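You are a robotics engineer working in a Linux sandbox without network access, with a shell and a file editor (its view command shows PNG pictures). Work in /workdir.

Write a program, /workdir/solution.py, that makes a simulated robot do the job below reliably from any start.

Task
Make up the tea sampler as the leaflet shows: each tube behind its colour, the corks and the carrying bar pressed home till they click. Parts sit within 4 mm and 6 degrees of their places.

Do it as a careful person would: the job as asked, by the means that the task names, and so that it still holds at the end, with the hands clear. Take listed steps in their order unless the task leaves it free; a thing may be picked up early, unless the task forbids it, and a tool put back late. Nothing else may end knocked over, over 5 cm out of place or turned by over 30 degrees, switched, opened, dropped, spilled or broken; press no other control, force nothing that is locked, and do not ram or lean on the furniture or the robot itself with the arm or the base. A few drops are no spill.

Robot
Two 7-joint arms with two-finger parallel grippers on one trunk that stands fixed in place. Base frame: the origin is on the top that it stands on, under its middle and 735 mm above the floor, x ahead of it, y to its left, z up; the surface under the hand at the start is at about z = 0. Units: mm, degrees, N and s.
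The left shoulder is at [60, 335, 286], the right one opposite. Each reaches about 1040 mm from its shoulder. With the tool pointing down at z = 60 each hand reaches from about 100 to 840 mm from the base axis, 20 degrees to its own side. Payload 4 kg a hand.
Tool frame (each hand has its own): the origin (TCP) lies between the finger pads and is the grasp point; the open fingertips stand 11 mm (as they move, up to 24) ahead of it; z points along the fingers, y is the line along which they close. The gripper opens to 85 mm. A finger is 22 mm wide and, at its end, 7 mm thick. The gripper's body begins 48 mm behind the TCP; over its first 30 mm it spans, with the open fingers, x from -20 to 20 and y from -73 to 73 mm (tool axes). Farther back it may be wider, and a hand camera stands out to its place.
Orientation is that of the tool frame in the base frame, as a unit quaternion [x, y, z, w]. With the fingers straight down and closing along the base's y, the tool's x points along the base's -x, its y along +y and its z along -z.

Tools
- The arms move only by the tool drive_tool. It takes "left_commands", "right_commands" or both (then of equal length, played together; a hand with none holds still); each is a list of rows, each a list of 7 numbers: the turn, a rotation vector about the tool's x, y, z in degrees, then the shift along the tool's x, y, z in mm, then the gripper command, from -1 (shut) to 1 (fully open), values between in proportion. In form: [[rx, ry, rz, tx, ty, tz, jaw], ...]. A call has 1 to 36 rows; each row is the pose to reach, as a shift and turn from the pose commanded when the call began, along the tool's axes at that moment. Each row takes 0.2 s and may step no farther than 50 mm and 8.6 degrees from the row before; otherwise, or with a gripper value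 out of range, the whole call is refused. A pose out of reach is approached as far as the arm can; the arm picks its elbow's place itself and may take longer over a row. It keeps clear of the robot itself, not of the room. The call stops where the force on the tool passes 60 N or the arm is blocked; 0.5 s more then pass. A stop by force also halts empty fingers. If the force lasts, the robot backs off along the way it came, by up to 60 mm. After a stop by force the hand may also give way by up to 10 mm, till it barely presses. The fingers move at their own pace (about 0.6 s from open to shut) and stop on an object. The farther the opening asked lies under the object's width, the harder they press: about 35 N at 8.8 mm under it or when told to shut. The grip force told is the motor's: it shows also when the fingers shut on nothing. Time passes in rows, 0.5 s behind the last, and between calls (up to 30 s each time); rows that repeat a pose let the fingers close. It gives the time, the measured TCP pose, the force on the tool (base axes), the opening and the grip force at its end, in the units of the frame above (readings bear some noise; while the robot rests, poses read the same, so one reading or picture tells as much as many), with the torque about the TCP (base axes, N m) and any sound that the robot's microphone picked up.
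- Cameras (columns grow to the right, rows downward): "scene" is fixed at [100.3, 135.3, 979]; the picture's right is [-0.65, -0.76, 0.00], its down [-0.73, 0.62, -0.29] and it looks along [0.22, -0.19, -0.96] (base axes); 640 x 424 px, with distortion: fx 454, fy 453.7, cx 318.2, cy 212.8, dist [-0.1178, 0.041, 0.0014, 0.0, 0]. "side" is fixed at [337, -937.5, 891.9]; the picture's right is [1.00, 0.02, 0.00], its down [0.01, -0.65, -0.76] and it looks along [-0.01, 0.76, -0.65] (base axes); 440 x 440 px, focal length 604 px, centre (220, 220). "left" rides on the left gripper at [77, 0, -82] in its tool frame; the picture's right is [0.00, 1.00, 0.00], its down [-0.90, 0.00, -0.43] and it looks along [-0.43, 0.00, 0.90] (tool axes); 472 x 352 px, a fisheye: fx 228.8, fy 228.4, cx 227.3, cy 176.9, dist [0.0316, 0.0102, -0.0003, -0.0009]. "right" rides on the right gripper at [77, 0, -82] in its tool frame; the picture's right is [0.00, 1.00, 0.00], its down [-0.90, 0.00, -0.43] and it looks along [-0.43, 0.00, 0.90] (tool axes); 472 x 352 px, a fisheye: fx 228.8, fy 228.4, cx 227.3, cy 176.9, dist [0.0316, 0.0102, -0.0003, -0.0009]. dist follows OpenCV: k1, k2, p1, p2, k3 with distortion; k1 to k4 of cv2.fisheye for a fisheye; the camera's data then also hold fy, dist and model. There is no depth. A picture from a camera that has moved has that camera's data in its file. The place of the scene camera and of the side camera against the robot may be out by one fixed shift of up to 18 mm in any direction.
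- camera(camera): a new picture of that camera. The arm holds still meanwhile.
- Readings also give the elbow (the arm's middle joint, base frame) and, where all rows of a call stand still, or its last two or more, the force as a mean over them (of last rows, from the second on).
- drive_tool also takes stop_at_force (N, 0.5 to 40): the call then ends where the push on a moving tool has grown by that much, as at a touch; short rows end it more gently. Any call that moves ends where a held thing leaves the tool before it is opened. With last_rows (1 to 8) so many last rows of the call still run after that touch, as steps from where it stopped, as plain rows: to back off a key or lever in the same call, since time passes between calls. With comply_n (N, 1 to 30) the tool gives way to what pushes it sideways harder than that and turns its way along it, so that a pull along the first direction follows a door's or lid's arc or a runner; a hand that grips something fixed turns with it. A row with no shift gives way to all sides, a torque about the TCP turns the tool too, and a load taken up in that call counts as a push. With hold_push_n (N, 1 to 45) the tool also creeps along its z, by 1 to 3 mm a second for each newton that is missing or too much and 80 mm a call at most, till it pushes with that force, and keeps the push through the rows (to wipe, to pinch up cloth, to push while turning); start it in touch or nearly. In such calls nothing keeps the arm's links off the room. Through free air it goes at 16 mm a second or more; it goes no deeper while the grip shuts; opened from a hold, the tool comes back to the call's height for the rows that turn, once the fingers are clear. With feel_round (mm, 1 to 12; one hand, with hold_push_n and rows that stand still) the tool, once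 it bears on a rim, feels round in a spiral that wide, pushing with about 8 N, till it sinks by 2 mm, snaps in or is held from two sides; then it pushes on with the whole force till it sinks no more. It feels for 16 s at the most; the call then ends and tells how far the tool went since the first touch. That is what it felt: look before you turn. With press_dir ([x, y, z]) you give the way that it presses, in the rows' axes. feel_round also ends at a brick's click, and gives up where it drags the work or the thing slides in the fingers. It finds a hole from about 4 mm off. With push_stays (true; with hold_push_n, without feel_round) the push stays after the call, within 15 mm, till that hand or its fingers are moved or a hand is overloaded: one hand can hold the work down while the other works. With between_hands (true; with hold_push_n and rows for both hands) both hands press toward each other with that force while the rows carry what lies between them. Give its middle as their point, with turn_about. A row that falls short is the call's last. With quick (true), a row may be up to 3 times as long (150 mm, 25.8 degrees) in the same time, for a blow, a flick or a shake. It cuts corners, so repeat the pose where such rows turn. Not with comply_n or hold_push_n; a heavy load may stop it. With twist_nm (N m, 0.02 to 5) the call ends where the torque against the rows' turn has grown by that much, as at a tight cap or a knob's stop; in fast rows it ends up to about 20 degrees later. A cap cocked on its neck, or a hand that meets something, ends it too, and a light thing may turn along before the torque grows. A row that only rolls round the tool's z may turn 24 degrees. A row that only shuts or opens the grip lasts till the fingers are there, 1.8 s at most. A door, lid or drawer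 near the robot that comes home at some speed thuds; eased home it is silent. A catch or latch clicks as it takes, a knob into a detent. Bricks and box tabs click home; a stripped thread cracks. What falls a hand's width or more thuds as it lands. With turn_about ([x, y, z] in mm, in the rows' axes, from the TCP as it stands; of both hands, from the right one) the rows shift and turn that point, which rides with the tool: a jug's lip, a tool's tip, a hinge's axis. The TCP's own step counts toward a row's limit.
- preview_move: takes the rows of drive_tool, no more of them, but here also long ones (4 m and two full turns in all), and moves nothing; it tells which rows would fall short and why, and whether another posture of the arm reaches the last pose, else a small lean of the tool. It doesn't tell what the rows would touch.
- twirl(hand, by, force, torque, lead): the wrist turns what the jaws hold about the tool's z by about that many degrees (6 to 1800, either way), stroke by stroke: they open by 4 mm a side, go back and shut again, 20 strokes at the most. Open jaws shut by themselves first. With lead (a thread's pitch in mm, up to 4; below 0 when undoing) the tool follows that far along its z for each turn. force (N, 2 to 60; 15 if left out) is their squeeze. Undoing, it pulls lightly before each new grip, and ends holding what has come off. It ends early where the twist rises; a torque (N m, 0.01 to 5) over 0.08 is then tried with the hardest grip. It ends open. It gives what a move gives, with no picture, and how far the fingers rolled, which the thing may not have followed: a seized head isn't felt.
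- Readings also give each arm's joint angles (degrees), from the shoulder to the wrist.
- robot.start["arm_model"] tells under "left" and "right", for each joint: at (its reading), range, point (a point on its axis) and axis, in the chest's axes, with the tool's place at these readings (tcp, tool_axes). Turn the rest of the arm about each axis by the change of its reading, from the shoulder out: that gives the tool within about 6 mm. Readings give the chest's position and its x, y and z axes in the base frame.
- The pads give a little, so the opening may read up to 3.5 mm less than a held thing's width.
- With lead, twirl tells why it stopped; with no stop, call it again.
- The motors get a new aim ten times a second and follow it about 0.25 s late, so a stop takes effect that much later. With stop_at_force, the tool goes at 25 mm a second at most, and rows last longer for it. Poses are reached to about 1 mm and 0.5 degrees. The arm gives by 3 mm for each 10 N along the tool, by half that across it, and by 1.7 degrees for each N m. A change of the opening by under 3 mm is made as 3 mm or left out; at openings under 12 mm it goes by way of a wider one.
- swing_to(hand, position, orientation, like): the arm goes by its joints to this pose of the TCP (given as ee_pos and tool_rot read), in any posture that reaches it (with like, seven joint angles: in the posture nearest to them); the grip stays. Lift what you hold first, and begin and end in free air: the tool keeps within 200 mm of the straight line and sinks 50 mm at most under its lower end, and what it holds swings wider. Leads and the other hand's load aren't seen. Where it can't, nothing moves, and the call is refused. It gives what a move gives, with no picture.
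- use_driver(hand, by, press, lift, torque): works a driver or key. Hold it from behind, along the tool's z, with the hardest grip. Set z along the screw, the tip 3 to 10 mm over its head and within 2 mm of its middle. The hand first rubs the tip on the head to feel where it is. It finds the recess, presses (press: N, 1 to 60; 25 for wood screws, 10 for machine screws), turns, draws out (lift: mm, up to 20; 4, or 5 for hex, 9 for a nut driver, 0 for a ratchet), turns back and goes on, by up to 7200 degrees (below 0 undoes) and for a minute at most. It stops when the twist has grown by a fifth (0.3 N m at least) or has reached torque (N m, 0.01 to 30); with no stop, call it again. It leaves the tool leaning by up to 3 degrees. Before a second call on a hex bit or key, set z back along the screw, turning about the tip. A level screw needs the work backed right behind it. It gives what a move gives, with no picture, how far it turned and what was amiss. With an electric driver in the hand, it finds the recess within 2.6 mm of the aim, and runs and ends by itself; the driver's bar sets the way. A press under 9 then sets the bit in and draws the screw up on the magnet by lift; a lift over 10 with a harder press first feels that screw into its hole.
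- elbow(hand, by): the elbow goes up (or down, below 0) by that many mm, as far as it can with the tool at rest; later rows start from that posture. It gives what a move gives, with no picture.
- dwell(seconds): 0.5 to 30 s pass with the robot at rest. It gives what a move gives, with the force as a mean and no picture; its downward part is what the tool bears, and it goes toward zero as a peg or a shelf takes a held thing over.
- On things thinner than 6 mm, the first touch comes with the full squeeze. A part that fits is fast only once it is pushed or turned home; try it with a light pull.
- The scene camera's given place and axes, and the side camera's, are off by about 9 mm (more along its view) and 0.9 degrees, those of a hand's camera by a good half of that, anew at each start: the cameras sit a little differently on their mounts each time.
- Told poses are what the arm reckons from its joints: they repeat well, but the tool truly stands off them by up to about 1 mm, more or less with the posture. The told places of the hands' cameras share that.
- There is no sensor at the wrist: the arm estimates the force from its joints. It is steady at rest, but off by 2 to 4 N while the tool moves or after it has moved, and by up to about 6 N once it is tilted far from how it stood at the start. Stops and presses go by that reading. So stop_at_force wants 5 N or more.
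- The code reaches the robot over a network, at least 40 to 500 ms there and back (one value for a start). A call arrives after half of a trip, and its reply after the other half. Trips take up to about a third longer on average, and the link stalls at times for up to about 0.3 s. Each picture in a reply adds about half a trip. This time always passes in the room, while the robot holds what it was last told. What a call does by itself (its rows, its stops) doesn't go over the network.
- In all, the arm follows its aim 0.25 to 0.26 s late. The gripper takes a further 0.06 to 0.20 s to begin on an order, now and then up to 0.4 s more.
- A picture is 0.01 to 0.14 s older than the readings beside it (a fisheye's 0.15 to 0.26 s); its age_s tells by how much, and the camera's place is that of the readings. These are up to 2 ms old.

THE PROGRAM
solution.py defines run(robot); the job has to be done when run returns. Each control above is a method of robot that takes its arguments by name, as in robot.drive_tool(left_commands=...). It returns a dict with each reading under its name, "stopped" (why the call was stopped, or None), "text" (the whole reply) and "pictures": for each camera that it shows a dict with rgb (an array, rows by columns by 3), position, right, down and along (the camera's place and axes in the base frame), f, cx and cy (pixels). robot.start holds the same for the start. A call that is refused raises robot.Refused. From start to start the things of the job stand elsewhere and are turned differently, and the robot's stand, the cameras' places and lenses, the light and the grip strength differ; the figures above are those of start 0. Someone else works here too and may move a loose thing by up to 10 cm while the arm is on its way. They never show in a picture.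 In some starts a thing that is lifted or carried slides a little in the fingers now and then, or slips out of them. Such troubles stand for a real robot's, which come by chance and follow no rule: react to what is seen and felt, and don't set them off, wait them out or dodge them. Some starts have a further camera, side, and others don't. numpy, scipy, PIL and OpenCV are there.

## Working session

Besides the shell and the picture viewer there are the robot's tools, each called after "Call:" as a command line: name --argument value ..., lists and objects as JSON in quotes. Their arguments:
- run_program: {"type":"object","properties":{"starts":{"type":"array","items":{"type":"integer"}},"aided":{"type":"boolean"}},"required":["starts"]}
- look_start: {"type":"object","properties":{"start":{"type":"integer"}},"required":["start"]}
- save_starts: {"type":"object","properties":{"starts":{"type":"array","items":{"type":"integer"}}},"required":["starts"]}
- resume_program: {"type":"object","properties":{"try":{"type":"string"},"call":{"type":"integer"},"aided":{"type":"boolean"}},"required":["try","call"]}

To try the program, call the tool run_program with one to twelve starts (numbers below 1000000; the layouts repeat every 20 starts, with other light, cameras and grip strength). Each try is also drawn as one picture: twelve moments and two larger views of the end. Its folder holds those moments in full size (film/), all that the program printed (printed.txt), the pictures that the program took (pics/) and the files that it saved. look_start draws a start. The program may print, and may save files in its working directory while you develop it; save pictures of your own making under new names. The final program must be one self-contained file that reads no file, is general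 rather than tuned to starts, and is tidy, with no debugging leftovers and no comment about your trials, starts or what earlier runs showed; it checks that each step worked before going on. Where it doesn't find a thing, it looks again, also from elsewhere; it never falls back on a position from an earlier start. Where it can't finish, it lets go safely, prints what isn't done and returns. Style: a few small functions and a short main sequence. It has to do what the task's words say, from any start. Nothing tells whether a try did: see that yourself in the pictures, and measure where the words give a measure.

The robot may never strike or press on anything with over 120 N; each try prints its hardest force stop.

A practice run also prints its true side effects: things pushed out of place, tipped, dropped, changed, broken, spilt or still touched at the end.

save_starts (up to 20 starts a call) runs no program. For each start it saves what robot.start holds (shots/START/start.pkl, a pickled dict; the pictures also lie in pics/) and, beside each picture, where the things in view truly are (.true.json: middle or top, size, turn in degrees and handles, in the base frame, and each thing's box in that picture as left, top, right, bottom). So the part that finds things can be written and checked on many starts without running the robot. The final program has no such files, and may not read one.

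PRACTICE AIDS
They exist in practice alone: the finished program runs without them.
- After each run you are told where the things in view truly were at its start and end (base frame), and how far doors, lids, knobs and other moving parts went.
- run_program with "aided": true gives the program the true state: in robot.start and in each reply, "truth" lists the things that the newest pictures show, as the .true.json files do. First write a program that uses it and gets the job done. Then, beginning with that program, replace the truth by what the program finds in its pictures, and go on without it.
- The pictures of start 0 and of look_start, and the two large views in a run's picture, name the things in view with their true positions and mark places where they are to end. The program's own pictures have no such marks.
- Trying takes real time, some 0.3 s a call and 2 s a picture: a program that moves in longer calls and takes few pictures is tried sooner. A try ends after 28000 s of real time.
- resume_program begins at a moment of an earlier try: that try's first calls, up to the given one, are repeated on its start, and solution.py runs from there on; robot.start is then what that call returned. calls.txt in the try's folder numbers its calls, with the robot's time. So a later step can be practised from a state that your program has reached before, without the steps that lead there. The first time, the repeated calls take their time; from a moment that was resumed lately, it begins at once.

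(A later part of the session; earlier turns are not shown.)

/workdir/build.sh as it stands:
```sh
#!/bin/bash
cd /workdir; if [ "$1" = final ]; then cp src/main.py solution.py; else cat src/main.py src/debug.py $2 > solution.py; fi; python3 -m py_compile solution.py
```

```bash
cd /workdir; sed -n 1,420p src/main.py
```

```text
"""Makes up the tea sampler: hole plate, five tubes, five corks, carrying bar.

Parts are found by matching their outlines to the edges in the hand cameras' pictures. Each
camera is first calibrated on the rack's colour labels. Units are mm, degrees and N.
"""
from collections import namedtuple
from contextlib import suppress
from itertools import product

import cv2
import numpy as np
from scipy import ndimage
from scipy.spatial.transform import Rotation

# The kit. A part's frame lies in the middle of its top, with y along its length; the rack's
# lies in its middle pocket, with the labels toward -x.
BOARD_Z, RACK_Z, POST_TOP_Z = 9.0, 33.0, 149.0
SLOTS = 43.0 * np.arange(-2, 3)
POST_Y, LABEL_X = 118.0, -39.0
BASE, ROW = (-7.3, 42.5, 135.0), (0.0, 0.0, POST_Y)     # blocks: middle x, half width, half length
FRONT, NEAR, LEFT, RIGHT = (-110, 0), (-170, 0), (-80, 260), (-80, -265)    # areas of the board
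WALL_X = 17.6           # the middle of the plate's wall beside a hole
FINGER_REACH = 23.0     # the fingertips stand this far beyond the TCP
CLEAR_Z = 200.0         # an empty hand passes over everything at this height
SWING_Z = 240.0         # and at this one it may also sink, as when the arm changes its posture
LEAST_REACH = 250.0     # the elbow can't fold the wrist nearer to the shoulder


class Setback(Exception):
    """A step didn't work."""


# ---------------------------------------------------------------- poses (4 x 4 matrices)

def motion(x=0.0, y=0.0, z=0.0, rx=0.0, ry=0.0, rz=0.0):
    pose = np.eye(4)
    pose[:3, :3] = Rotation.from_rotvec([rx, ry, rz], degrees=True).as_matrix()
    pose[:3, 3] = x, y, z
    return pose


def carry(pose, points):
    return np.asarray(points) @ pose[:3, :3].T + pose[:3, 3]


def between(a, b):
    return np.linalg.inv(a) @ b


def change(a, b):
    """The arguments of the motion that leads from one pose to another."""
    step = between(a, b)
    return np.r_[step[:3, 3], Rotation.from_matrix(step[:3, :3]).as_rotvec(degrees=True)]


def heading(pose):
    return np.degrees(np.arctan2(-pose[0, 1], pose[1, 1]))


def leans(pose):
    return abs(pose[2, 0]) > np.sin(np.radians(8))


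def level(pose, z, x=0.0, y=0.0, turn=0.0):
    """An upright pose at height z, shifted and turned in the plane of the given one."""
    return motion(*pose[:2, 3], z, rz=heading(pose)) @ motion(x, y, rz=turn)


# ---------------------------------------------------------------- outlines: rows of point and direction

def line(a, b, gap):
    a, b = np.array(a, float), np.array(b, float)
    length = np.linalg.norm(b - a)
    count = max(3, int(length / gap))
    along = (np.arange(count)[:, None] + 1) / (count + 1)
    return np.hstack([a + along * (b - a), np.tile((b - a) / length, (count, 1))])


def box(x, y, z, width, length, gap_across, gap_along):
    corners = [(x + i * width / 2, y + j * length / 2, z) for i, j in ((1, 1), (-1, 1), (-1, -1), (1, -1))]
    return np.vstack([line(corners[k - 1], corners[k], gap_across if k % 2 else gap_along) for k in range(4)])


def ring(y, z, radius, count):
    a = np.arange(count) * 2 * np.pi / count
    return np.column_stack([radius * np.cos(a), y + radius * np.sin(a), 0 * a + z, -np.sin(a), np.cos(a), 0 * a])


def labels_outline(eye):
    return np.vstack([box(LABEL_X, y, 0, 14.4, 34.4, 3, 3) for y in SLOTS])


def plate_outline(eye):
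    return np.vstack([box(0, 0, 0, 44, 260, 6, 6)] + [ring(y, 0, 13.3, 28) for y in SLOTS]
                     + [ring(y, 0, 4.5, 10) for y in (-POST_Y, POST_Y)])


def tube_outline(eye):
    """The two edges of the colour band, as far as they face the eye; from right above, the rim too."""
    band = np.vstack([ring(0, z, 12.7, 40) for z in (-24, -42)])
    facing = ((eye[:2] - band[:, :2]) * band[:, :2]).sum(1) > 0
    return band[facing] if facing.any() else np.vstack([band, ring(0, 0, 12.3, 40)])


def cork_outline(eye):
    return ring(0, -1, 12.9, 36)


def cork_sketch(attitude, eye):
    """The rims and flanks of a turned cork that an eye sees, drawn on the level plane through its middle."""
    sight = eye @ attitude[:3, :3]
    side = np.array([-sight[1], sight[0]]) / np.hypot(*sight[:2])
    rims = [ring(0, z, radius, 30) for z, radius in ((12.2, 12.6), (-1, 13.4), (-1.2, 10.4), (-13, 9))]
    flanks = [line((*radius * side, z), (*radius * side, z - 13), 2.5)
              for z, radius in ((13, 13.2), (13, -13.2), (0, 10.1), (0, -10.1))]
    rows = np.vstack(rims + flanks)
    x, y, z = (rows[:, :3] + np.linspace(0.005, 0.1, 20)[:, None, None] * (sight - rows[:, :3])).T
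    rows = rows[~np.any((abs(z) < 12) & (np.hypot(x, y) < np.where(z > -0.5, 12.5, 9.3)), 1)]
    rays = (carry(attitude, rows[:, :3] + k * rows[:, 3:]) - eye for k in (0, 0.1))
    a, b = ((eye - ray * eye[2] / ray[:, 2:]) * [1, 1, 0] for ray in rays)
    return np.hstack([a, (b - a) / np.linalg.norm(b - a, axis=1, keepdims=True)])


def bar_outline(eye):
    return box(0, 0, -1.2, 17.8, 259.2, 1.5, 6)


def sockets_outline(eye):
    return np.vstack([ring(y, 0, 4, 12) for y in (-POST_Y, POST_Y)])


# match: the least score that counts as seen. width, opening: of the fingers on it and round it.
# depth: from top to foot. grip: the TCP above the top. rest_z, seat_z: the top as laid out and
# when home. entry_z: where the foot meets its place. areas: where to look, the likeliest first.
Part = namedtuple("Part", "name outline match long clicks width opening depth grip rest_z entry_z seat_z areas")
PLATE = Part("hole plate", plate_outline, 0.5, True, False, 44, 53, 8, 9, 25, POST_TOP_Z, 75, [FRONT])
TUBE = Part("tube", tube_outline, 0.3, False, False, 25, 39, 95, 1, 104, 75, 122, [LEFT])
CORK = Part("cork", cork_outline, 0.42, False, True, 27, 40, 26, 10, 35, 122, 136, [RIGHT, FRONT])
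BAR = Part("carrying bar", bar_outline, 0.55, True, True, 18, 32, 17, 9, 34, POST_TOP_Z, 155.5, [NEAR, RIGHT])

# Other holds, for parts that have fallen.
PLATE_BY_WALL = PLATE._replace(width=9.5, opening=24)      # one finger goes into the middle hole
LYING_CORK = CORK._replace(width=30, opening=43, grip=5)
CORK_BY_PLUG = CORK._replace(width=20, grip=12)
BAR_BY_EDGE = BAR._replace(grip=18.5)


# ---------------------------------------------------------------- seeing

def camera_pose(picture):
    pose = motion(*picture["position"])
    pose[:3, :3] = Rotation.from_matrix(np.column_stack([picture[k] for k in ("right", "down", "along")])).as_matrix()
    return pose


class View:
    """A picture from a hand's camera, with the hand's pose and opening at that moment."""

    def __init__(self, picture, hand):
        self.lens, self.rgb = picture, picture["rgb"].astype(np.float32)
        self.camera, self.mount, self.opening = hand.camera, hand.mount, hand.width
        self.hand = camera_pose(picture) @ np.linalg.inv(hand.camera)
        self.hand[:3, 3] = hand.pose[:3, 3]

    @property
    def pose(self):
        return self.hand @ self.camera @ motion(*self.mount)

    def project(self, points):
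        q = carry(np.linalg.inv(self.pose), points)
        off_axis = np.hypot(q[..., 0], q[..., 1]) + 1e-9
        angle = np.arctan2(off_axis, q[..., 2])
        gain = angle * np.polyval([*self.lens["dist"][::-1], 1], angle ** 2) / off_axis
        return np.stack([self.lens["cx"] + self.lens["f"] * gain * q[..., 0],
                         self.lens["cy"] + self.lens["fy"] * gain * q[..., 1]], -1)

    def visible(self, points):
        """Which points lie in the picture and not behind the gripper."""
        pixels = self.project(points)
        seen = np.all((pixels > 5) & (pixels < np.array(self.rgb.shape[1::-1]) - 6), -1)
        seen &= np.linalg.norm(pixels - [self.lens["cx"], self.lens["cy"]], axis=-1) < 1.04 * self.lens["f"]
        eye = between(self.hand, self.pose)[:3, 3]
        rays = carry(np.linalg.inv(self.hand), points) - eye
        for x in (-12, 0, 12):
            share = (x - eye[0]) / np.maximum(rays[..., 0], 1e-6)
            aside = abs(eye[1] + share * rays[..., 1]) - self.opening / 2
            up = eye[2] + share * rays[..., 2] + 25.5 - 12 * (self.opening / 85) ** 2
            finger = (up > 0) & (aside > -1) & (aside < 11 + 1.2 * np.maximum(up - 20, 0))
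            seen &= ~((share < 1) & (finger | (up > 72)))
        return seen

    def colours(self, pixels):
        return np.stack([ndimage.map_coordinates(self.rgb[..., c], [pixels[..., 1], pixels[..., 0]], order=1)
                         for c in range(3)], -1)

    def edge_field(self, grid):
        """Edges on a grid of points, as complex numbers: twice their direction, and of size 1 if clear."""
        flat = cv2.remap(np.log(self.rgb + 25), self.project(grid).astype(np.float32), None, cv2.INTER_LINEAR)
        flat = cv2.GaussianBlur(flat, None, 0.8)
        slope = np.gradient(flat, axis=0) + 1j * np.gradient(flat, axis=1)
        return self.visible(grid) * (slope ** 2).sum(-1) / ((abs(slope) ** 2).sum(-1) + 0.025 ** 2)

    def trace(self, outline, pose, reach):
        """Outline points with an edge within reach, its pixels and normals, and how many were tried."""
        rows = outline(between(pose, self.pose)[:3, 3])
        rows = rows[self.visible(carry(pose, rows[:, :3]))]
        pixels = self.project(carry(pose, rows[:, :3]))
        along = self.project(carry(pose, rows[:, :3] + 0.1 * rows[:, 3:])) - pixels
        along /= np.linalg.norm(along, axis=1, keepdims=True) + 1e-12
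        normal = along[:, ::-1] * [1, -1]
        steps = np.arange(-reach - 1, reach + 1.1, 0.5)
        across = pixels[:, None] + normal[:, None] * steps[:, None]
        profile = np.log(sum(self.colours(across + k * along[:, None]) for k in (-1, 0, 1)) / 3 + 60)
        slope = np.linalg.norm(ndimage.gaussian_filter1d(profile, 1.2, 1, order=1, mode="nearest"), axis=2)
        peak = np.argmax(slope[:, 2:-2], 1) + 2
        a, b, c = (slope[np.arange(len(peak)), peak + k] for k in (-1, 0, 1))
        offset = steps[peak] + 0.25 * (a - c) / np.minimum(a - 2 * b + c, -1e-9)
        found = (b >= a) & (b >= c) & (b > 0.01)
        return rows[found, :3], (pixels + normal * offset[:, None])[found], normal[found], len(rows)


def search(views, outline, around, span, turns=(0,), count=1, cell=1.0):
    """The best places for an outline within span (x, y) of a pose and level with it, with scores."""
    rows = outline(np.array([0.0, 0.0, 1e4]))
    half = int(np.linalg.norm(rows[:, :2], axis=1).max() / cell) + 2
    xs, ys = (cell * np.arange(-int(s / cell) - half, int(s / cell) + half + 1) for s in span)
    grid = np.stack(np.meshgrid(xs, ys, [0.0], indexing="ij"), -1)[:, :, 0]
    scores = np.zeros((len(turns), len(xs), len(ys)), np.float32)
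    for z in np.unique(rows[:, 2]):
        field = sum(view.edge_field(carry(around, grid + [0, 0, z])) for view in views) / len(views)
        layer = rows[rows[:, 2] == z]
        for score, turn in zip(scores, turns):
            spin = np.exp(1j * np.radians(turn))
            spots = (layer[:, 0] + 1j * layer[:, 1]) * spin / cell + half * (1 + 1j)
            kernel = np.zeros((2 * half + 1,) * 2, complex)
            np.add.at(kernel, (np.rint(spots.real).astype(int), np.rint(spots.imag).astype(int)),
                      -((layer[:, 3] + 1j * layer[:, 4]) * spin) ** 2 / len(rows))
            for side in (np.real, np.imag):
                score += cv2.filter2D(np.float32(side(field)), -1, np.float32(side(kernel)))
    scores, grid = scores[:, half:-half, half:-half], grid[half:-half, half:-half]
    places = []
    for _ in range(count):
        k, i, j = np.unravel_index(np.argmax(scores), scores.shape)
        places.append((around @ motion(*grid[i, j], rz=turns[k]), float(scores[k, i, j])))
        scores[:, np.linalg.norm(grid - grid[i, j], axis=-1) < 26] = -1
    return places


def solve(misfit, start, slack, tolerance):
    """Robust least squares. Each unknown is held to zero within about its slack; no slack fixes it."""
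    slack, x = np.array(slack, float), np.array(start, float)
    free = np.flatnonzero(slack)
    hold = slack[free] ** -2.0
    for _ in range(4):
        errors = misfit(x)
        slopes = np.column_stack([(misfit(x + 1e-3 * np.eye(len(x))[k]) - errors) / 1e-3 for k in free])
        weighted = slopes.T / (1 + (errors / tolerance) ** 2)
        x[free] -= np.linalg.solve(weighted @ slopes + np.diag(hold), weighted @ errors + hold * x[free])
    return x


def edge_errors(views, traces, pose):
    return np.concatenate([((view.project(carry(pose, points)) - pixels) * normals).sum(1)
                           for view, (points, pixels, normals, _) in zip(views, traces)])


def refine(views, outline, pose, slack):
    """Fits a pose to the edges, with slack on its own axes. Also gives the share of the outline that fits."""
    shift = np.zeros(6)
    for reach in (3, 2, 2):
        traces = [view.trace(outline, pose @ motion(*shift), reach) for view in views]
        shift = solve(lambda x: edge_errors(views, traces, pose @ motion(*x)), shift, slack, reach / 5)
    pose = pose @ motion(*shift)
    return pose, np.sum(abs(edge_errors(views, traces, pose)) < 0.7) / max(30, sum(trace[3] for trace in traces))


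def locate(views, outline, around, span, slack, turns=(0,), lifts=(0,), rolls=(0,), cell=1.0):
    """The outline's exact pose near a guess, and its score."""
    places = [search(views, outline, around @ motion(z=lift, ry=roll), span, turns, cell=cell)[0]
              for lift, roll in product(lifts, rolls)]
    pose, score = max(places, key=lambda place: place[1])
    return refine(views, outline, pose, slack)[0], score


def cork_posture(view, guess):
    """A cork's lean (0 if upright, 180 on its head), its level pose with x along it, and the score."""
    middle = guess @ motion(z=-CORK.depth / 2)
    eye = between(middle, view.pose)[:3, 3]
    fits = []
    for lean, turn in [(0, 0), (180, 0), *product((71, 94), range(0, 360, 15))]:
        sketch = cork_sketch(motion(rz=turn) @ motion(ry=-lean), eye)
        pose, score = search([view], lambda _: sketch, middle, (22, 22), cell=0.55)[0]
        fits.append((score * len(sketch) ** 0.4, lean, level(pose, guess[2, 3], turn=turn), score))
    return max(fits, key=lambda fit: fit[0])[1:]


def tints(view, points):
    """Colours apart from their brightness."""
    logs = np.log(view.colours(view.project(points)) + 12)
    return logs - logs.mean(-1, keepdims=True)


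def slot_by_colour(view, tube, label_tints):
    """The slot whose label has the colour of the tube's band, or None."""
    eye = between(tube, view.pose)[:2, 3]
    band = np.vstack([ring(0, z, 12.7, 40)[:, :3] for z in (-29, -33, -37)])
    band = band[band[:, :2] @ eye > 0.7 * 12.7 * np.linalg.norm(eye)]
    gaps = np.percentile(np.linalg.norm(tints(view, carry(tube, band))[:, None] - label_tints, axis=2), 35, axis=0)
    return SLOTS[np.argmin(gaps)] if gaps.min() < 0.3 else None


# ---------------------------------------------------------------- moving

class Hand:
    """One arm. In its poses the wrist lies toward z, the camera toward -x, and the fingers close along y."""

    TOOL = motion(ry=180)

    def __init__(self, robot, side, turn):
        self.robot, self.side, self.turn = robot, side, turn
        self.reply = robot.start
        self.aim, self.adrift, self.opening = self.pose, True, 85.0
        self.camera = between(self.pose, camera_pose(robot.start["pictures"][side]))
        self.mount = np.zeros(6)
        arm = robot.start["arm_model"][side]
        self.shoulder = np.add(robot.start["chest position"], arm["point"][1])
        self.wrist = [0, 0, np.linalg.norm(np.subtract(arm["tcp"], arm["point"][5]))]
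        self.rack = self.label_tints = self.held_width = self.taken_at = None
        self.clicked = False

    @property
    def pose(self):
        tool = motion(*self.reply[self.side + "_ee_pos"])
        tool[:3, :3] = Rotation.from_quat(self.reply[self.side + "_tool_rot"]).as_matrix()
        return tool @ self.TOOL

    @property
    def joints(self):
        return list(self.reply[self.side + "_joint angles"])

    @property
    def width(self):
        return self.reply[self.side + "_grip_width"]

    def reach(self, pose):
        return np.linalg.norm(carry(pose, self.wrist) - self.shoulder)

    def twist(self, pose):
        """How far the wrist is turned inward from its usual heading. It can go farther outward than inward."""
        return (np.sign(self.turn) * (self.turn - heading(pose)) + 215) % 360 - 215

    def elbow_up(self, pose):
        """Rough joint angles for a pose that keep the elbow away from the robot's surroundings."""
        x, y = pose[:2, 3] - self.shoulder[:2]
        outward = np.sign(self.turn) * np.degrees(np.arctan2(y, x))
        return [-15 - outward, 20, -20, 100, 10, 65, 80 + outward + self.twist(pose)]

    def call(self, control, **arguments):
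        try:
            return getattr(self.robot, control)(**arguments)
        except self.robot.Refused as refusal:
            raise Setback(f"{control} was refused: {refusal}")

    def look(self):
        return View(self.call("camera", camera=self.side)["pictures"][self.side], self)

    def move(self, goal=None, opening=None, step=40.0, rest=1, **guard):
        """Goes straight to a pose. With a guard it may end at a touch; else it has to arrive."""
        goal = self.aim if goal is None else goal
        if opening is not None:
            self.opening, self.held_width = opening, None
        way = np.roll(change(self.aim @ self.TOOL, goal @ self.TOOL), 3)
        count = int(np.ceil(max(1, np.linalg.norm(way[:3]) / 7.5, np.linalg.norm(way[3:]) / step)))
        rows = [[*(way * min(1, k / count)).tolist(), self.opening / 42.5 - 1] for k in range(1, count + rest + 1)]
        self.reply = self.call("drive_tool", **{self.side + "_commands": rows}, **guard)
        self.clicked |= any(word in self.reply["text"].partition("heard:")[2] for word in ("snap", "click"))
        stopped = self.reply["stopped"]
        short = not self.adrift and np.linalg.norm((self.pose - goal)[:3, 3]) > 6
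        self.adrift |= bool(stopped or short or "hold_push_n" in guard)
        self.aim = self.pose if self.adrift else goal
        if self.held_width and (self.width < self.held_width - 3 or "left the tool" in (stopped or "")):
            self.held_width = None
            raise Setback("it slipped from the fingers")
        if not guard and (stopped or short):
            raise Setback(stopped or f"the {self.side} arm fell short")

    def creep(self, goal, opening=None):
        """Goes slowly to a pose among other things, none of which it should touch."""
        self.move(goal, opening, step=15, stop_at_force=12)
        if self.adrift:
            raise Setback("something is in the hand's way")

    def push(self, force):
        """Presses straight down, however the hand is tilted."""
        down = -(self.aim @ self.TOOL)[2, :3]
        self.move(rest=5, hold_push_n=force, press_dir=down.tolist())

    def let_go(self):
        self.move(opening=self.width + 12, rest=2)

    def swing(self, goal):
        """Goes to a pose by the joints, which sets the arm's aim anew and, if the hand is empty, its posture."""
        tool = goal @ self.TOOL
        self.reply = self.call("swing_to", hand=self.side, position=tool[:3, 3].tolist(),
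                               orientation=Rotation.from_matrix(tool[:3, :3]).as_quat().tolist(),
                               like=self.joints if self.held_width else self.elbow_up(goal))
        self.aim, self.adrift = goal, False

    def rise(self, z):
        """Goes straight up. After a touch the arm's aim is uncertain, so up there it is set anew."""
        if self.adrift and not self.held_width:
            z = max(z, SWING_Z)
        if self.aim[2, 3] < z - 2:
            self.move(motion(z=z - self.aim[2, 3]) @ self.aim)
        if self.adrift:
            self.swing(motion(z=max(0, z - self.aim[2, 3])) @ self.aim)

    def travel(self, goal, opening=None, clear=CLEAR_Z):
        """Goes to a pose by way of a height that is clear of the kit."""
        self.rise(clear)
```

```bash
cd /workdir; sed -n 420,900p src/main.py
```

```text
        self.rise(clear)
        if abs(self.twist(goal) - self.twist(self.aim)) > 170:
            self.move(motion(*self.aim[:3, 3], rz=self.turn))
        self.move(motion(z=max(0, clear - goal[2, 3])) @ goal, opening)
        if goal[2, 3] < clear - 2:
            self.creep(goal)

    def park(self):
        self.travel(level(self.rack, 300, 0, 340 * np.sign(self.turn), self.turn))
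        self.swing(self.aim)
        self.adrift = True


# ---------------------------------------------------------------- finding things

def sight_rack(view, around, span):
    """The rack's rough pose, or None."""
    rack, score = locate([view], labels_outline, level(around, RACK_Z), span, [9, 9, 0, 0, 0, 3],
                         turns=range(-45, 46, 3), cell=2.0)
    return rack if score > 0.76 else None


def find_rack(left, right):
    """Looks at the pictures from the start, then from further places."""
    ahead = motion(400)
    for hand in (left, right):
        rack = sight_rack(View(hand.robot.start["pictures"][hand.side], hand), ahead, (250, 350))
        if rack is not None:
            return rack
    for x, y in ((330, 130), (250, 200), (420, 200)):
        for hand in (left, right):
            hand.travel(motion(x, y * np.sign(hand.turn), 360), clear=300)
        for hand in (left, right):
            rack = sight_rack(hand.look(), ahead, (250, 350))
            if rack is not None:
                return rack
    raise Setback("the rack can't be seen")


def calibrate(hand):
    """Fits the camera's mount and the rack's pose to views of the labels from several sides."""
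    views, racks, s = [], [], np.sign(hand.turn)
    for x, y, z, turn in ((-20, 40, 280, 0), (-30, 110, 200, 0), (-30, -70, 200, 0), (-30, 0, 200, -45),
                          (-30, 0, 200, 45), (-110, 0, 200, 90), (0, 0, 200, 90)):
        hand.travel(level(hand.rack, z, x, s * y, s * turn), opening=85)
        view = hand.look()
        rack, score = locate([view], labels_outline, hand.rack, (30, 30), [9, 9, 9, 1, 1, 3],
                             turns=(-2, 0, 2), lifts=(-12, -4, 4, 12), cell=1.5)
        if score < 0.76:
            return False
        views.append(view)
        racks.append(rack)

    def misfit(x):
        hand.mount[:] = x[6:]
        return edge_errors(views, traces, hand.rack @ motion(*x[:6]))

    x = np.r_[np.zeros(6), hand.mount]
    for tolerance in (20, 1, 0.4):
        traces = [view.trace(labels_outline, rack, 2) for view, rack in zip(views, racks)]
        x = solve(misfit, x, [50, 50, 0, 0, 0, 10, 10, 10, 10, 1, 1, 1], tolerance)
        racks = [hand.rack @ motion(*x[:6])] * len(views)
    fits = np.mean(abs(misfit(x)) < 1) > 0.8
    hand.rack = racks[0]
    hand.label_tints = np.array([np.median([tints(view, carry(hand.rack, box(LABEL_X, y, 0, 7, 24, 2, 2)[:, :3]))
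                                            for view in views], axis=(0, 1)) for y in SLOTS])
    return fits


def refind_rack(hand, clear=CLEAR_Z):
    for x, y in ((-130, 0), (20, 60), (-60, -60)):
        goal = hand.aim.copy()
        goal[:3, 3] = level(hand.rack, 320, x, y)[:3, 3]
        hand.travel(goal, clear=clear)
        rack = sight_rack(hand.look(), hand.rack, (150, 150))
        if rack is not None:
            hand.rack = rack
            return
    raise Setback("the rack can't be seen")


def look_at_rack(hand, spot, clear=CLEAR_Z):
    """Takes a picture from a pose in the rack's frame, and brings the rack's pose up to date with it."""
    for _ in range(2):
        for aside in (0, 45):
            hand.travel(level(hand.rack, 0) @ spot @ motion(aside, 0, aside), clear=clear)
            view = hand.look()
            rack, share = refine([view], labels_outline, hand.rack, [3, 3, 0, 0, 0, 0.3])
            if share > 0.6:
                hand.rack = rack
                return view
        refind_rack(hand, clear)
    raise Setback("the rack's labels don't show")


def prepare(hand, rack):
    hand.rack = rack
    for _ in range(3):
        if calibrate(hand):
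            return
        refind_rack(hand)
    raise Setback(f"the {hand.side} camera can't be calibrated")


def gap_to(rack, block, points):
    """How near points come to a block of the rack, seen from above."""
    beyond = abs(carry(np.linalg.inv(rack), points)[..., :2] - [block[0], 0]) - block[1:]
    return np.linalg.norm(np.maximum(beyond, 0), axis=-1).min()


def find(hand, part, attempt):
    """All loose parts of a kind, the clearest first. Further attempts look from elsewhere, and more widely."""
    x, y, z = ((70, 0, 240), (40, -50, 260), (100, 50, 280))[attempt % 3]
    places = []
    for middle in part.areas[:attempt + 1]:
        area, views = level(hand.rack, part.rest_z, *middle), []
        for turn in (hand.turn / 2, hand.turn):
            hand.travel(level(area, z, x, y, turn), opening=85)
            views.append(hand.look())
        if part.long:
            places += search(views, part.outline, area, (130, 140), np.arange(-84, 85, 1.5), 4, cell=1.5)
        else:
            places += search(views, part.outline, area, (160, 170), count=12)
    places.sort(key=lambda place: -place[1])
    return [pose for pose, score in places if score > 0.75 * part.match and gap_to(hand.rack, BASE, pose[:3, 3]) > 5]


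# ---------------------------------------------------------------- handling the parts

def grasp_of(part, pose, grip):
    grasp = pose @ motion(z=part.grip) @ grip
    return grasp @ motion(z=max(0, BOARD_Z + FINGER_REACH - grasp[2, 3]))


def viewpoint(hand, part, pose, grip):
    """Where the hand looks at a tube or a cork before it grips it."""
    back = -0.25 * carry(grip, hand.wrist)
    return motion(z=40) @ grasp_of(part, pose @ motion(*back[:2]), grip)


def room_at_cork(hand, part, pose, grip, others):
    """How far the fingers, the gripper and the camera stay from other corks and from the rack."""
    grasp = grasp_of(part, pose, grip)
    fingers = carry(grasp, [(x, side * (part.opening / 2 + 5), -15) for x in (-8, 0, 8) for side in (-1, 1)])
    bulk = [carry(at, [(-77, 0, 82), (0, -35, 60), (0, 35, 60), (0, -20, 10), (0, 20, 10), (20, 0, 95)])
            for at in (grasp, viewpoint(hand, part, pose, grip))]
    gaps = [np.linalg.norm(fingers[:, :2] - other[:2, 3], axis=1).min() - 20 for other in others]
    return min(*gaps, 6, gap_to(hand.rack, BASE, fingers) - 6, gap_to(hand.rack, ROW, bulk) - 40)


def choose_grip(hand, part, pose, others, attempt):
    """The hand's turn and tilt on a part, as upright as reach and neighbours allow. None if there is no room."""
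    if part.long:
        return motion(rz=hand.turn)
    turns, tilts = ((90, 75, 60), range(-20, 21, 5)) if part is TUBE else (range(-180, 180, 15), range(0, 26, 5))
    grips = {}
    for turn, tilt in product(turns, tilts):
        grip = motion(rz=turn) @ motion(ry=tilt)
        twist = hand.twist(pose @ grip)
        askew = abs(twist - (0, -75, 45)[attempt % 3]) + 3 * abs(turn) * (part is LYING_CORK)
        cramp = max(0, LEAST_REACH - hand.reach(grasp_of(part, pose, grip)))
        room = 0 if part is TUBE else room_at_cork(hand, part, pose, grip, others)
        if room > -3 and -200 < twist < 110:
            grips.setdefault(abs(tilt) + askew / 6 + 5 * cramp - 4 * room, grip)
    return grips[min(grips)] if grips else None


def inspect(hand, part, pose, grip):
    """Looks at a part from just above it. Gives its exact pose, or None if it isn't there, and the pictures."""
    if part.long:
        views = []
        for y, z in ((0, CLEAR_Z), (25, pose[2, 3] + 55)):
            hand.travel(level(pose, z, 0, y) @ grip, part.opening)
            views.append(hand.look())
        roll = 45 if part is PLATE else 0
        pose, score = locate(views, part.outline, pose, (10, 10), [5, 5, 3, 1, roll / 5, 2], turns=range(-2, 3),
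                             lifts=range(-8, 17, 4), rolls=range(-roll, roll + 1, 15))
        pose = pose if leans(pose) else level(pose, pose[2, 3])
    else:
        hand.travel(viewpoint(hand, part, pose, grip), part.opening)
        views = [hand.look()]
        pose, score = locate(views, part.outline, pose, (4, 4), [5, 5, 0, 0, 0, 0])
    return pose if score > part.match else None, views


def pick(hand, part, pose, grip):
    """Grips and lifts a part. Gives its pose in the hand, with the fingers closing along its x."""
    grasp = grasp_of(part, pose, grip)
    hand.creep(grasp @ motion(z=26), part.opening)
    hand.move(grasp, step=5, stop_at_force=8)
    if hand.pose[2, 3] > grasp[2, 3] + 4:
        raise Setback("the fingers didn't get down to it")
    hand.move(opening=0)
    if not -4.5 < hand.width - part.width < 3:
        hand.move(opening=part.opening)
        raise Setback("the fingers missed it")
    held = between(hand.pose, pose @ motion(rz=heading(grip) - hand.turn if part is CORK else 0))
    held[1, 3] = between(grasp, pose)[1, 3]
    hand.held_width, hand.taken_at = hand.width, grasp
    hand.move(motion(z=30) @ hand.aim, step=15)
    return held


def carrying_height(part):
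    return max(CLEAR_Z, POST_TOP_Z + 18 + part.depth + part.grip)


def see_held(view, part, held):
    """The part's pose in the hand, as it may have slid. Of the bar too little shows to tell."""
    if part is BAR:
        return held
    span, slack = ((2, 6), [1, 3, 3, 2, 0, 1]) if part is PLATE else ((0, 0), [1, 0, 3, 0, 0, 0])
    pose, _ = locate([view], part.outline, view.hand @ held, span, slack, lifts=range(2, -11, -2))
    return between(view.hand, pose)


def line_up(hand, part, held, slot):
    """Sees the part and the rack in one picture. Gives the part's pose in the hand."""
    z = max(CLEAR_Z - part.grip, part.entry_z + 20 + part.depth)
    spot = motion(-130 - held[1, 3] if part.long else 0, slot, z) @ np.linalg.inv(held)
    return see_held(look_at_rack(hand, spot, carrying_height(part)), part, held)


def enter(hand, part, held, place):
    """Sets the held part's foot gently into the hole at a place. Tells whether it went in."""
    mouth = level(place, part.entry_z + part.depth) @ np.linalg.inv(held)
    hand.rise(mouth[2, 3] + 10)
    hand.move(motion(z=hand.aim[2, 3] - mouth[2, 3]) @ mouth)
    hand.move(motion(z=9) @ mouth, step=5, stop_at_force=8)
    if not hand.adrift:
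        hand.move(motion(z=-5) @ mouth, step=0.8, stop_at_force=5)
    if hand.adrift and part is PLATE:
        held = see_held(hand.look(), part, held)
    return (hand.pose @ held)[2, 3] < part.entry_z + part.depth - 3


def insert(hand, part, held, slot):
    """Lowers the held part to its seat. Where it lands on the rim, it tries again a little beside."""
    for x, y in ((0, 0), (0, -1.5), (0, 1.5), (-1.5, 0), (1.5, 0), (0, -3), (0, 3)):
        held = line_up(hand, part, held, slot)
        if enter(hand, part, held, level(hand.rack, 0, x, slot + y)):
            hand.move(motion(z=part.seat_z - 8 - (hand.aim @ held)[2, 3]) @ hand.aim, step=4, stop_at_force=8)
            if (hand.pose @ held)[2, 3] > part.seat_z + 3:
                held = see_held(hand.look(), part, held)
            if (hand.pose @ held)[2, 3] < part.seat_z + 4:
                return
    raise Setback("it doesn't go in")


def press(hand):
    """Pushes harder and harder till it clicks."""
    for force in (12, 18, 24, 30, 38):
        if not hand.clicked:
            hand.push(force)
    return hand.clicked


def is_in_place(hand, part, slot):
    """Whether the part shows in its place, from above or else from a second side."""
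    for x, y in ((0, 0), (-15, -20 * np.sign(hand.turn))):
        view = look_at_rack(hand, motion(x, slot + y, CLEAR_Z + 30 * part.long, rz=hand.turn))
        place = level(hand.rack, part.seat_z, 0, slot)
        pose, score = locate([view], part.outline, place, (2, 2), [1, 1, 0, 0, 0, 0])
        if part is TUBE:
            if slot_by_colour(view, pose, hand.label_tints) == slot:
                return True
        elif score > 0.9 * part.match:
            return True
    return False


def tamp(hand, part, slot):
    """Presses a part that lies in its place with the shut fingers. Tells whether it clicked."""
    top = level(hand.rack, part.seat_z + FINGER_REACH, 0, slot, hand.turn)
    hand.travel(motion(z=20) @ top, opening=0)
    hand.move(motion(z=-6) @ top, step=3, stop_at_force=8)
    return press(hand)


def put_back(hand, part):
    """Sets a part that is still held down where it was taken, or else on what lies under it."""
    for _ in range(3):
        with suppress(Setback):
            if hand.held_width:
                hand.travel(motion(z=30) @ hand.taken_at, clear=carrying_height(part))
                hand.move(motion(z=-3) @ hand.taken_at, step=4, stop_at_force=8)
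                hand.let_go()
    if hand.held_width:
        hand.move(motion(z=BOARD_Z - hand.aim[2, 3]) @ hand.aim, step=8, stop_at_force=8)
        hand.let_go()


def tip_over(hand, part, pose, grip):
    """Gives a fallen part a quarter turn: it is set down so far tilted that it drops onto its next side."""
    pick(hand, part, pose, grip)
    tilt = motion(rz=-150) @ motion(rx=-53) if part.long else motion(rz=-90) @ motion(ry=68)
    down = level(hand.rack, BOARD_Z + 14, *RIGHT) @ tilt @ motion(z=FINGER_REACH)
    hand.travel(level(down, CLEAR_Z))
    hand.travel(motion(z=16) @ down)
    hand.move(motion(z=-8) @ down, step=2, stop_at_force=6)
    hand.move(opening=hand.width + (6 if part.long else 12), rest=2)
    hand.move(hand.aim @ motion(z=30), step=6)
    hand.move(level(hand.aim, SWING_Z))
    raise Setback("it lay the wrong way up and has been given a quarter turn")


def tip_cork(hand, attempt, lean, pose, score):
    """Gives a fallen cork a quarter turn, if it shows clearly and the fingers have room at it."""
    part = CORK_BY_PLUG if lean == 180 else LYING_CORK
    grip = choose_grip(hand, part, pose, [], attempt)
    if score > 0.46 and grip is not None:
        hand.travel(viewpoint(hand, part, pose, grip), part.opening)
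        tip_over(hand, part, pose, grip)


def pick_bar(hand, pose, grip, views):
    """Picks the bar if its sockets face down. On its side it feels a millimetre narrower."""
    if search(views, sockets_outline, pose, (4, 4))[0][1] < 0.5:
        held = pick(hand, BAR, pose, grip)
        if hand.width > (BAR.width + BAR.depth) / 2:
            return held
        put_back(hand, BAR)
    tip_over(hand, BAR_BY_EDGE, pose, grip)


def fetch(hand, part, free, attempt):
    """Finds and lifts a part of a kind. Gives its pose in the hand and the free slot that it belongs in."""
    found, fallen = find(hand, part, attempt), []
    for guess in found[:len(free) + 2]:
        grip = choose_grip(hand, part, guess, [other for other in found[:len(free)] if other is not guess], attempt)
        if grip is None:
            continue
        pose, views = inspect(hand, part, guess, grip)
        posture = cork_posture(views[0], guess) if part is CORK else None
        if posture and posture[0]:
            fallen.append(posture)
        elif pose is not None:
            slot = slot_by_colour(views[0], pose, hand.label_tints) if part is TUBE else free[0]
            if part is PLATE and (leans(pose) or attempt > 1):
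                part, grip = PLATE_BY_WALL, motion(WALL_X * (-1) ** attempt) @ grip
            if slot in free:
                return pick_bar(hand, pose, grip, views) if part is BAR else pick(hand, part, pose, grip), slot
    if fallen:
        tip_cork(hand, attempt, *max(fallen, key=lambda posture: posture[2]))
    raise Setback("none is in sight")


def fit_one(hand, part, free, attempt):
    """One attempt at one part. Gives the slot that it is home in, or None."""
    slot, hand.clicked = None, False
    try:
        held, slot = fetch(hand, part, free, attempt)
        insert(hand, part, held, slot)
        if part.clicks and not press(hand):
            raise Setback("it doesn't click")
        hand.let_go()
    except Setback as setback:
        print(f"{part.name}: {setback}")
        put_back(hand, part)
    if slot is None or not is_in_place(hand, part, slot):
        return None
    if part.clicks and not (hand.clicked or tamp(hand, part, slot)):
        print(f"Not sure: a {part.name} is in its place and was pressed, but didn't click.")
    return slot


def fit_all(hand, part, slots):
    free = list(slots)
    while free:
        attempts = (fit_one(hand, part, free, attempt) for attempt in range(14))
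        slot = next((slot for slot in attempts if slot is not None), None)
        if slot is None:
            raise Setback(f"no success with the {part.name}")
        free.remove(slot)


def run(robot):
    left, right = Hand(robot, "left", 90), Hand(robot, "right", -90)
    to_do = [(right, PLATE, [0]), (left, TUBE, SLOTS), (right, CORK, SLOTS), (right, BAR, [0])]
    try:
        left.rise(360)
        right.rise(360)
        left.rack = right.rack = find_rack(left, right)
        left.park()
        while to_do:
            hand, part, slots = to_do[0]
            if hand.label_tints is None:
                prepare(hand, right.rack)
            fit_all(hand, part, slots)
            to_do.pop(0)
            if not to_do or to_do[0][0] is not hand:
                hand.park()
        print("All parts are in their places.")
    except Setback as setback:
        print(f"Stopped ({setback}). Not done: {', '.join(part.name for _, part, _ in to_do)}.")
        for hand in (left, right):
            with suppress(Setback):
                hand.rise(300)
```

```bash
cd /workdir; cp src/main.py src/main_v6.py; ./build.sh dev; cat src/debug.py; cat summ.py
```

```text
# ---- development logging (not part of the final program)
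import pickle as _pk, inspect as _in, traceback as _tb
np.set_printoptions(precision=2,suppress=True,linewidth=200)
_log=open('log.txt','w'); _n=[0,0]; _truth=[None]
def _w(*a): print(*a,file=_log,flush=True)
def _six(p): return np.r_[p[:3,3],Rotation.from_matrix(p[:3,:3]).as_rotvec(degrees=True)]
def _who():
    return [f.function for f in _in.stack(0)[2:] if f.function not in('call','push','look_at_rack','move','creep','rise','travel','look','<genexpr>','_call','_look','_f','_move','swing')][0]
_c0=Hand.call
def _call(self,control,**a):
    _n[1]+=1
    r=_c0(self,control,**a); s=self.side
    if control=='camera':
        _truth[0]=r.get('truth'); return r
    extra=[l[:260].replace('the force on the tool changed by as much as was asked; the commanded pose now lies on the row\'s line, as far along as the tool got','touch') for l in r['text'].split('\n') if not l.startswith(('left_','right_','chest','time_s')) and 'joints allow a turn' not in l]
    g={k:v for k,v in a.items() if k in('stop_at_force','hold_push_n','feel_round')}
    _w(f"#{_n[1]} {r['time_s']} {s[0]} {_who()} {control if control!='drive_tool' else ''}",g or '',r[s+'_ee_pos'],'F',r[s+'_contact_force'],'w',r[s+'_grip_width'],r[s+'_gripper_force'],'el',np.round(r[s+'_elbow']).astype(int),'j',' '.join(f'{a:.0f}' for a in r[s+'_joint angles']),extra or '')
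    return r
Hand.call=_call
_m0=Hand.move
def _move(self,goal=None,*a,**k):
    _m0(self,goal,*a,**k)
    if goal is not None and _who() in ('enter',): _w('       err',(self.pose-goal)[:3,3],change(goal,self.pose)[3:])
Hand.move=_move
_l0=Hand.look
def _look(self):
    v=_l0(self); _n[0]+=1; name=f'{_n[0]:03d}_{self.side[0]}_{_who()}'
    _pk.dump(dict(pic=v.lens,p=v.hand[:3,3],camera=self.camera,mount=self.mount.copy(),width=self.width,rack=self.rack,truth=_truth[0],tints=self.label_tints),open(name+'.pkl','wb'))
    _w(f'#{_n[1]} PIC',name); return v
Hand.look=_look
def _wrap(name,show):
    f0=globals()[name]
    def _f(*a,**k):
        r=f0(*a,**k); _w('   ',name,show(r,*a,**k)); return r
    globals()[name]=_f
def _near(p):
    c=[t for t in (_truth[0] or []) if 'board' not in t['name'] and 'leaflet' not in t['name']]
    if not c: return ''
    t=min(c,key=lambda t:np.linalg.norm(np.array([*t['centre'][:2],t['foot_top_z'][1]])-p[:3,3]))
    return f"TRUE {t['name']} d {p[:3,3]-np.array([*t['centre'][:2],t['foot_top_z'][1]])} yaw {t['yaw']} tilt {t['tilt']}"
_wrap('locate',lambda r,v,o,around,*a,**k:f"{o.__name__} {_six(r[0])} score {r[1]:.2f} d {_six(between(around,r[0]))} {_near(r[0]) if o is not labels_outline else ''}")
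_wrap('search',lambda r,v,o,*a,**k:' '.join(f"({p[0,3]:.0f},{p[1,3]:.0f}):{s:.2f}" for p,s in r) if len(r)>1 else '')
_s1=search
def search(v,o,around,span,turns=(0,),count=1,cell=1.0):
    return (_s1 if count>1 else _s1.__closure__[0].cell_contents)(v,o,around,span,turns,count,cell=cell)
_wrap('calibrate',lambda r,h:f"{r} rack {_six(h.rack)} mount {h.mount}")
_wrap('pick',lambda r,h,part,p,g:f"{part.name} held {_six(r)}")
_wrap('see_held',lambda r,v,part,held:f"{part.name} slid {_six(between(held,r))}")
def _gaps(view,tube,label_tints):
    eye = between(tube, view.pose)[:2, 3]
    band = np.vstack([ring(0, z, 12.7, 40)[:, :3] for z in (-29, -33, -37)])
    band = band[band[:, :2] @ eye > 0.7 * 12.7 * np.linalg.norm(eye)]
    return np.percentile(np.linalg.norm(tints(view, carry(tube, band))[:, None] - label_tints, axis=2), 35, axis=0)
_wrap('slot_by_colour',lambda r,*a:f"{r} {_gaps(*a)}")
_wrap('enter',lambda r,h,part,held,place:f"{part.name} {r} off {between(level(place,part.entry_z+part.depth),h.pose@held)[:3,3]} clicked {h.clicked}")
_wrap('cork_posture',lambda r,*a:f'lean {r[0]} {_six(r[1])[[0,1,5]]} score {r[2]:.2f} {_near(r[1])}')
_wrap('choose_grip',lambda r,h,part,p,*a,**k:'none' if r is None else f'turn {heading(r):.0f} tilt {np.degrees(np.arcsin(-r[2,0])):.0f} reach {h.reach(grasp_of(part,p,r)):.0f}')
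_wrap('press',lambda r,h:f'{r}')
_wrap('look_at_rack',lambda r,h,*a:f"rack {_six(h.rack)[[0,1,5]]} share {refine([r],labels_outline,h.rack,[3,3,0,0,0,.3])[1]:.2f}")
_wrap('is_in_place',lambda r,h,part,slot:f"{part.name} {slot} {r}")
_p0=print
def print(*a,**k):
    _p0(*a,**k)
    if 'file' not in k: _w('PRINT',*a)
_r0=run
def run(robot):
    _pk.dump(dict(robot.start),open('start.pkl','wb'))
    _r0(robot)
import sys,re
for run in sys.argv[1:]:
    L=open(run+'/log.txt').read().split('\n')
    ev=[]
    for l in L:
        if l.startswith('PRINT') and 'made up' not in l and 'All parts' not in l: ev.append(l[6:70])
        elif ' enter ' in l and not l.startswith('#') and ' False off' in l: ev.append('RIM '+l.split('enter ')[1].split(' False')[0]+l.split('off')[1].split('clicked')[0].replace('  ',' '))
        elif 'see_held' in l and not l.startswith('#'):
            v=[float(x) for x in l.split('[')[1].split(']')[0].split()]
            if abs(v[2])>2.2 or max(map(abs,v))>2.5: ev.append('SLID '+l.split('see_held ')[1].split(' slid')[0]+str([round(x,1) for x in v]))
        elif 'press False' in l: ev.append('NOCLICK')
        elif 'is_in_place' in l and l.endswith('False'): ev.append(l.strip())
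        elif 'calibrate False' in l: ev.append('CALFAIL')
        elif l.startswith('#') and ('thud' in l or 'left the tool' in l or 'out of reach' in l or 'blocked' in l or 'passed' in l): ev.append(' '.join(l.split()[:4])+' '+l[l.index('[',l.index(' j ')):][:70])
        elif l.startswith('#') and ' refind_rack ' in l and 'PIC' not in l: ev.append('REFIND')
    print(run.split('/')[-1],'|'.join(ev))
```

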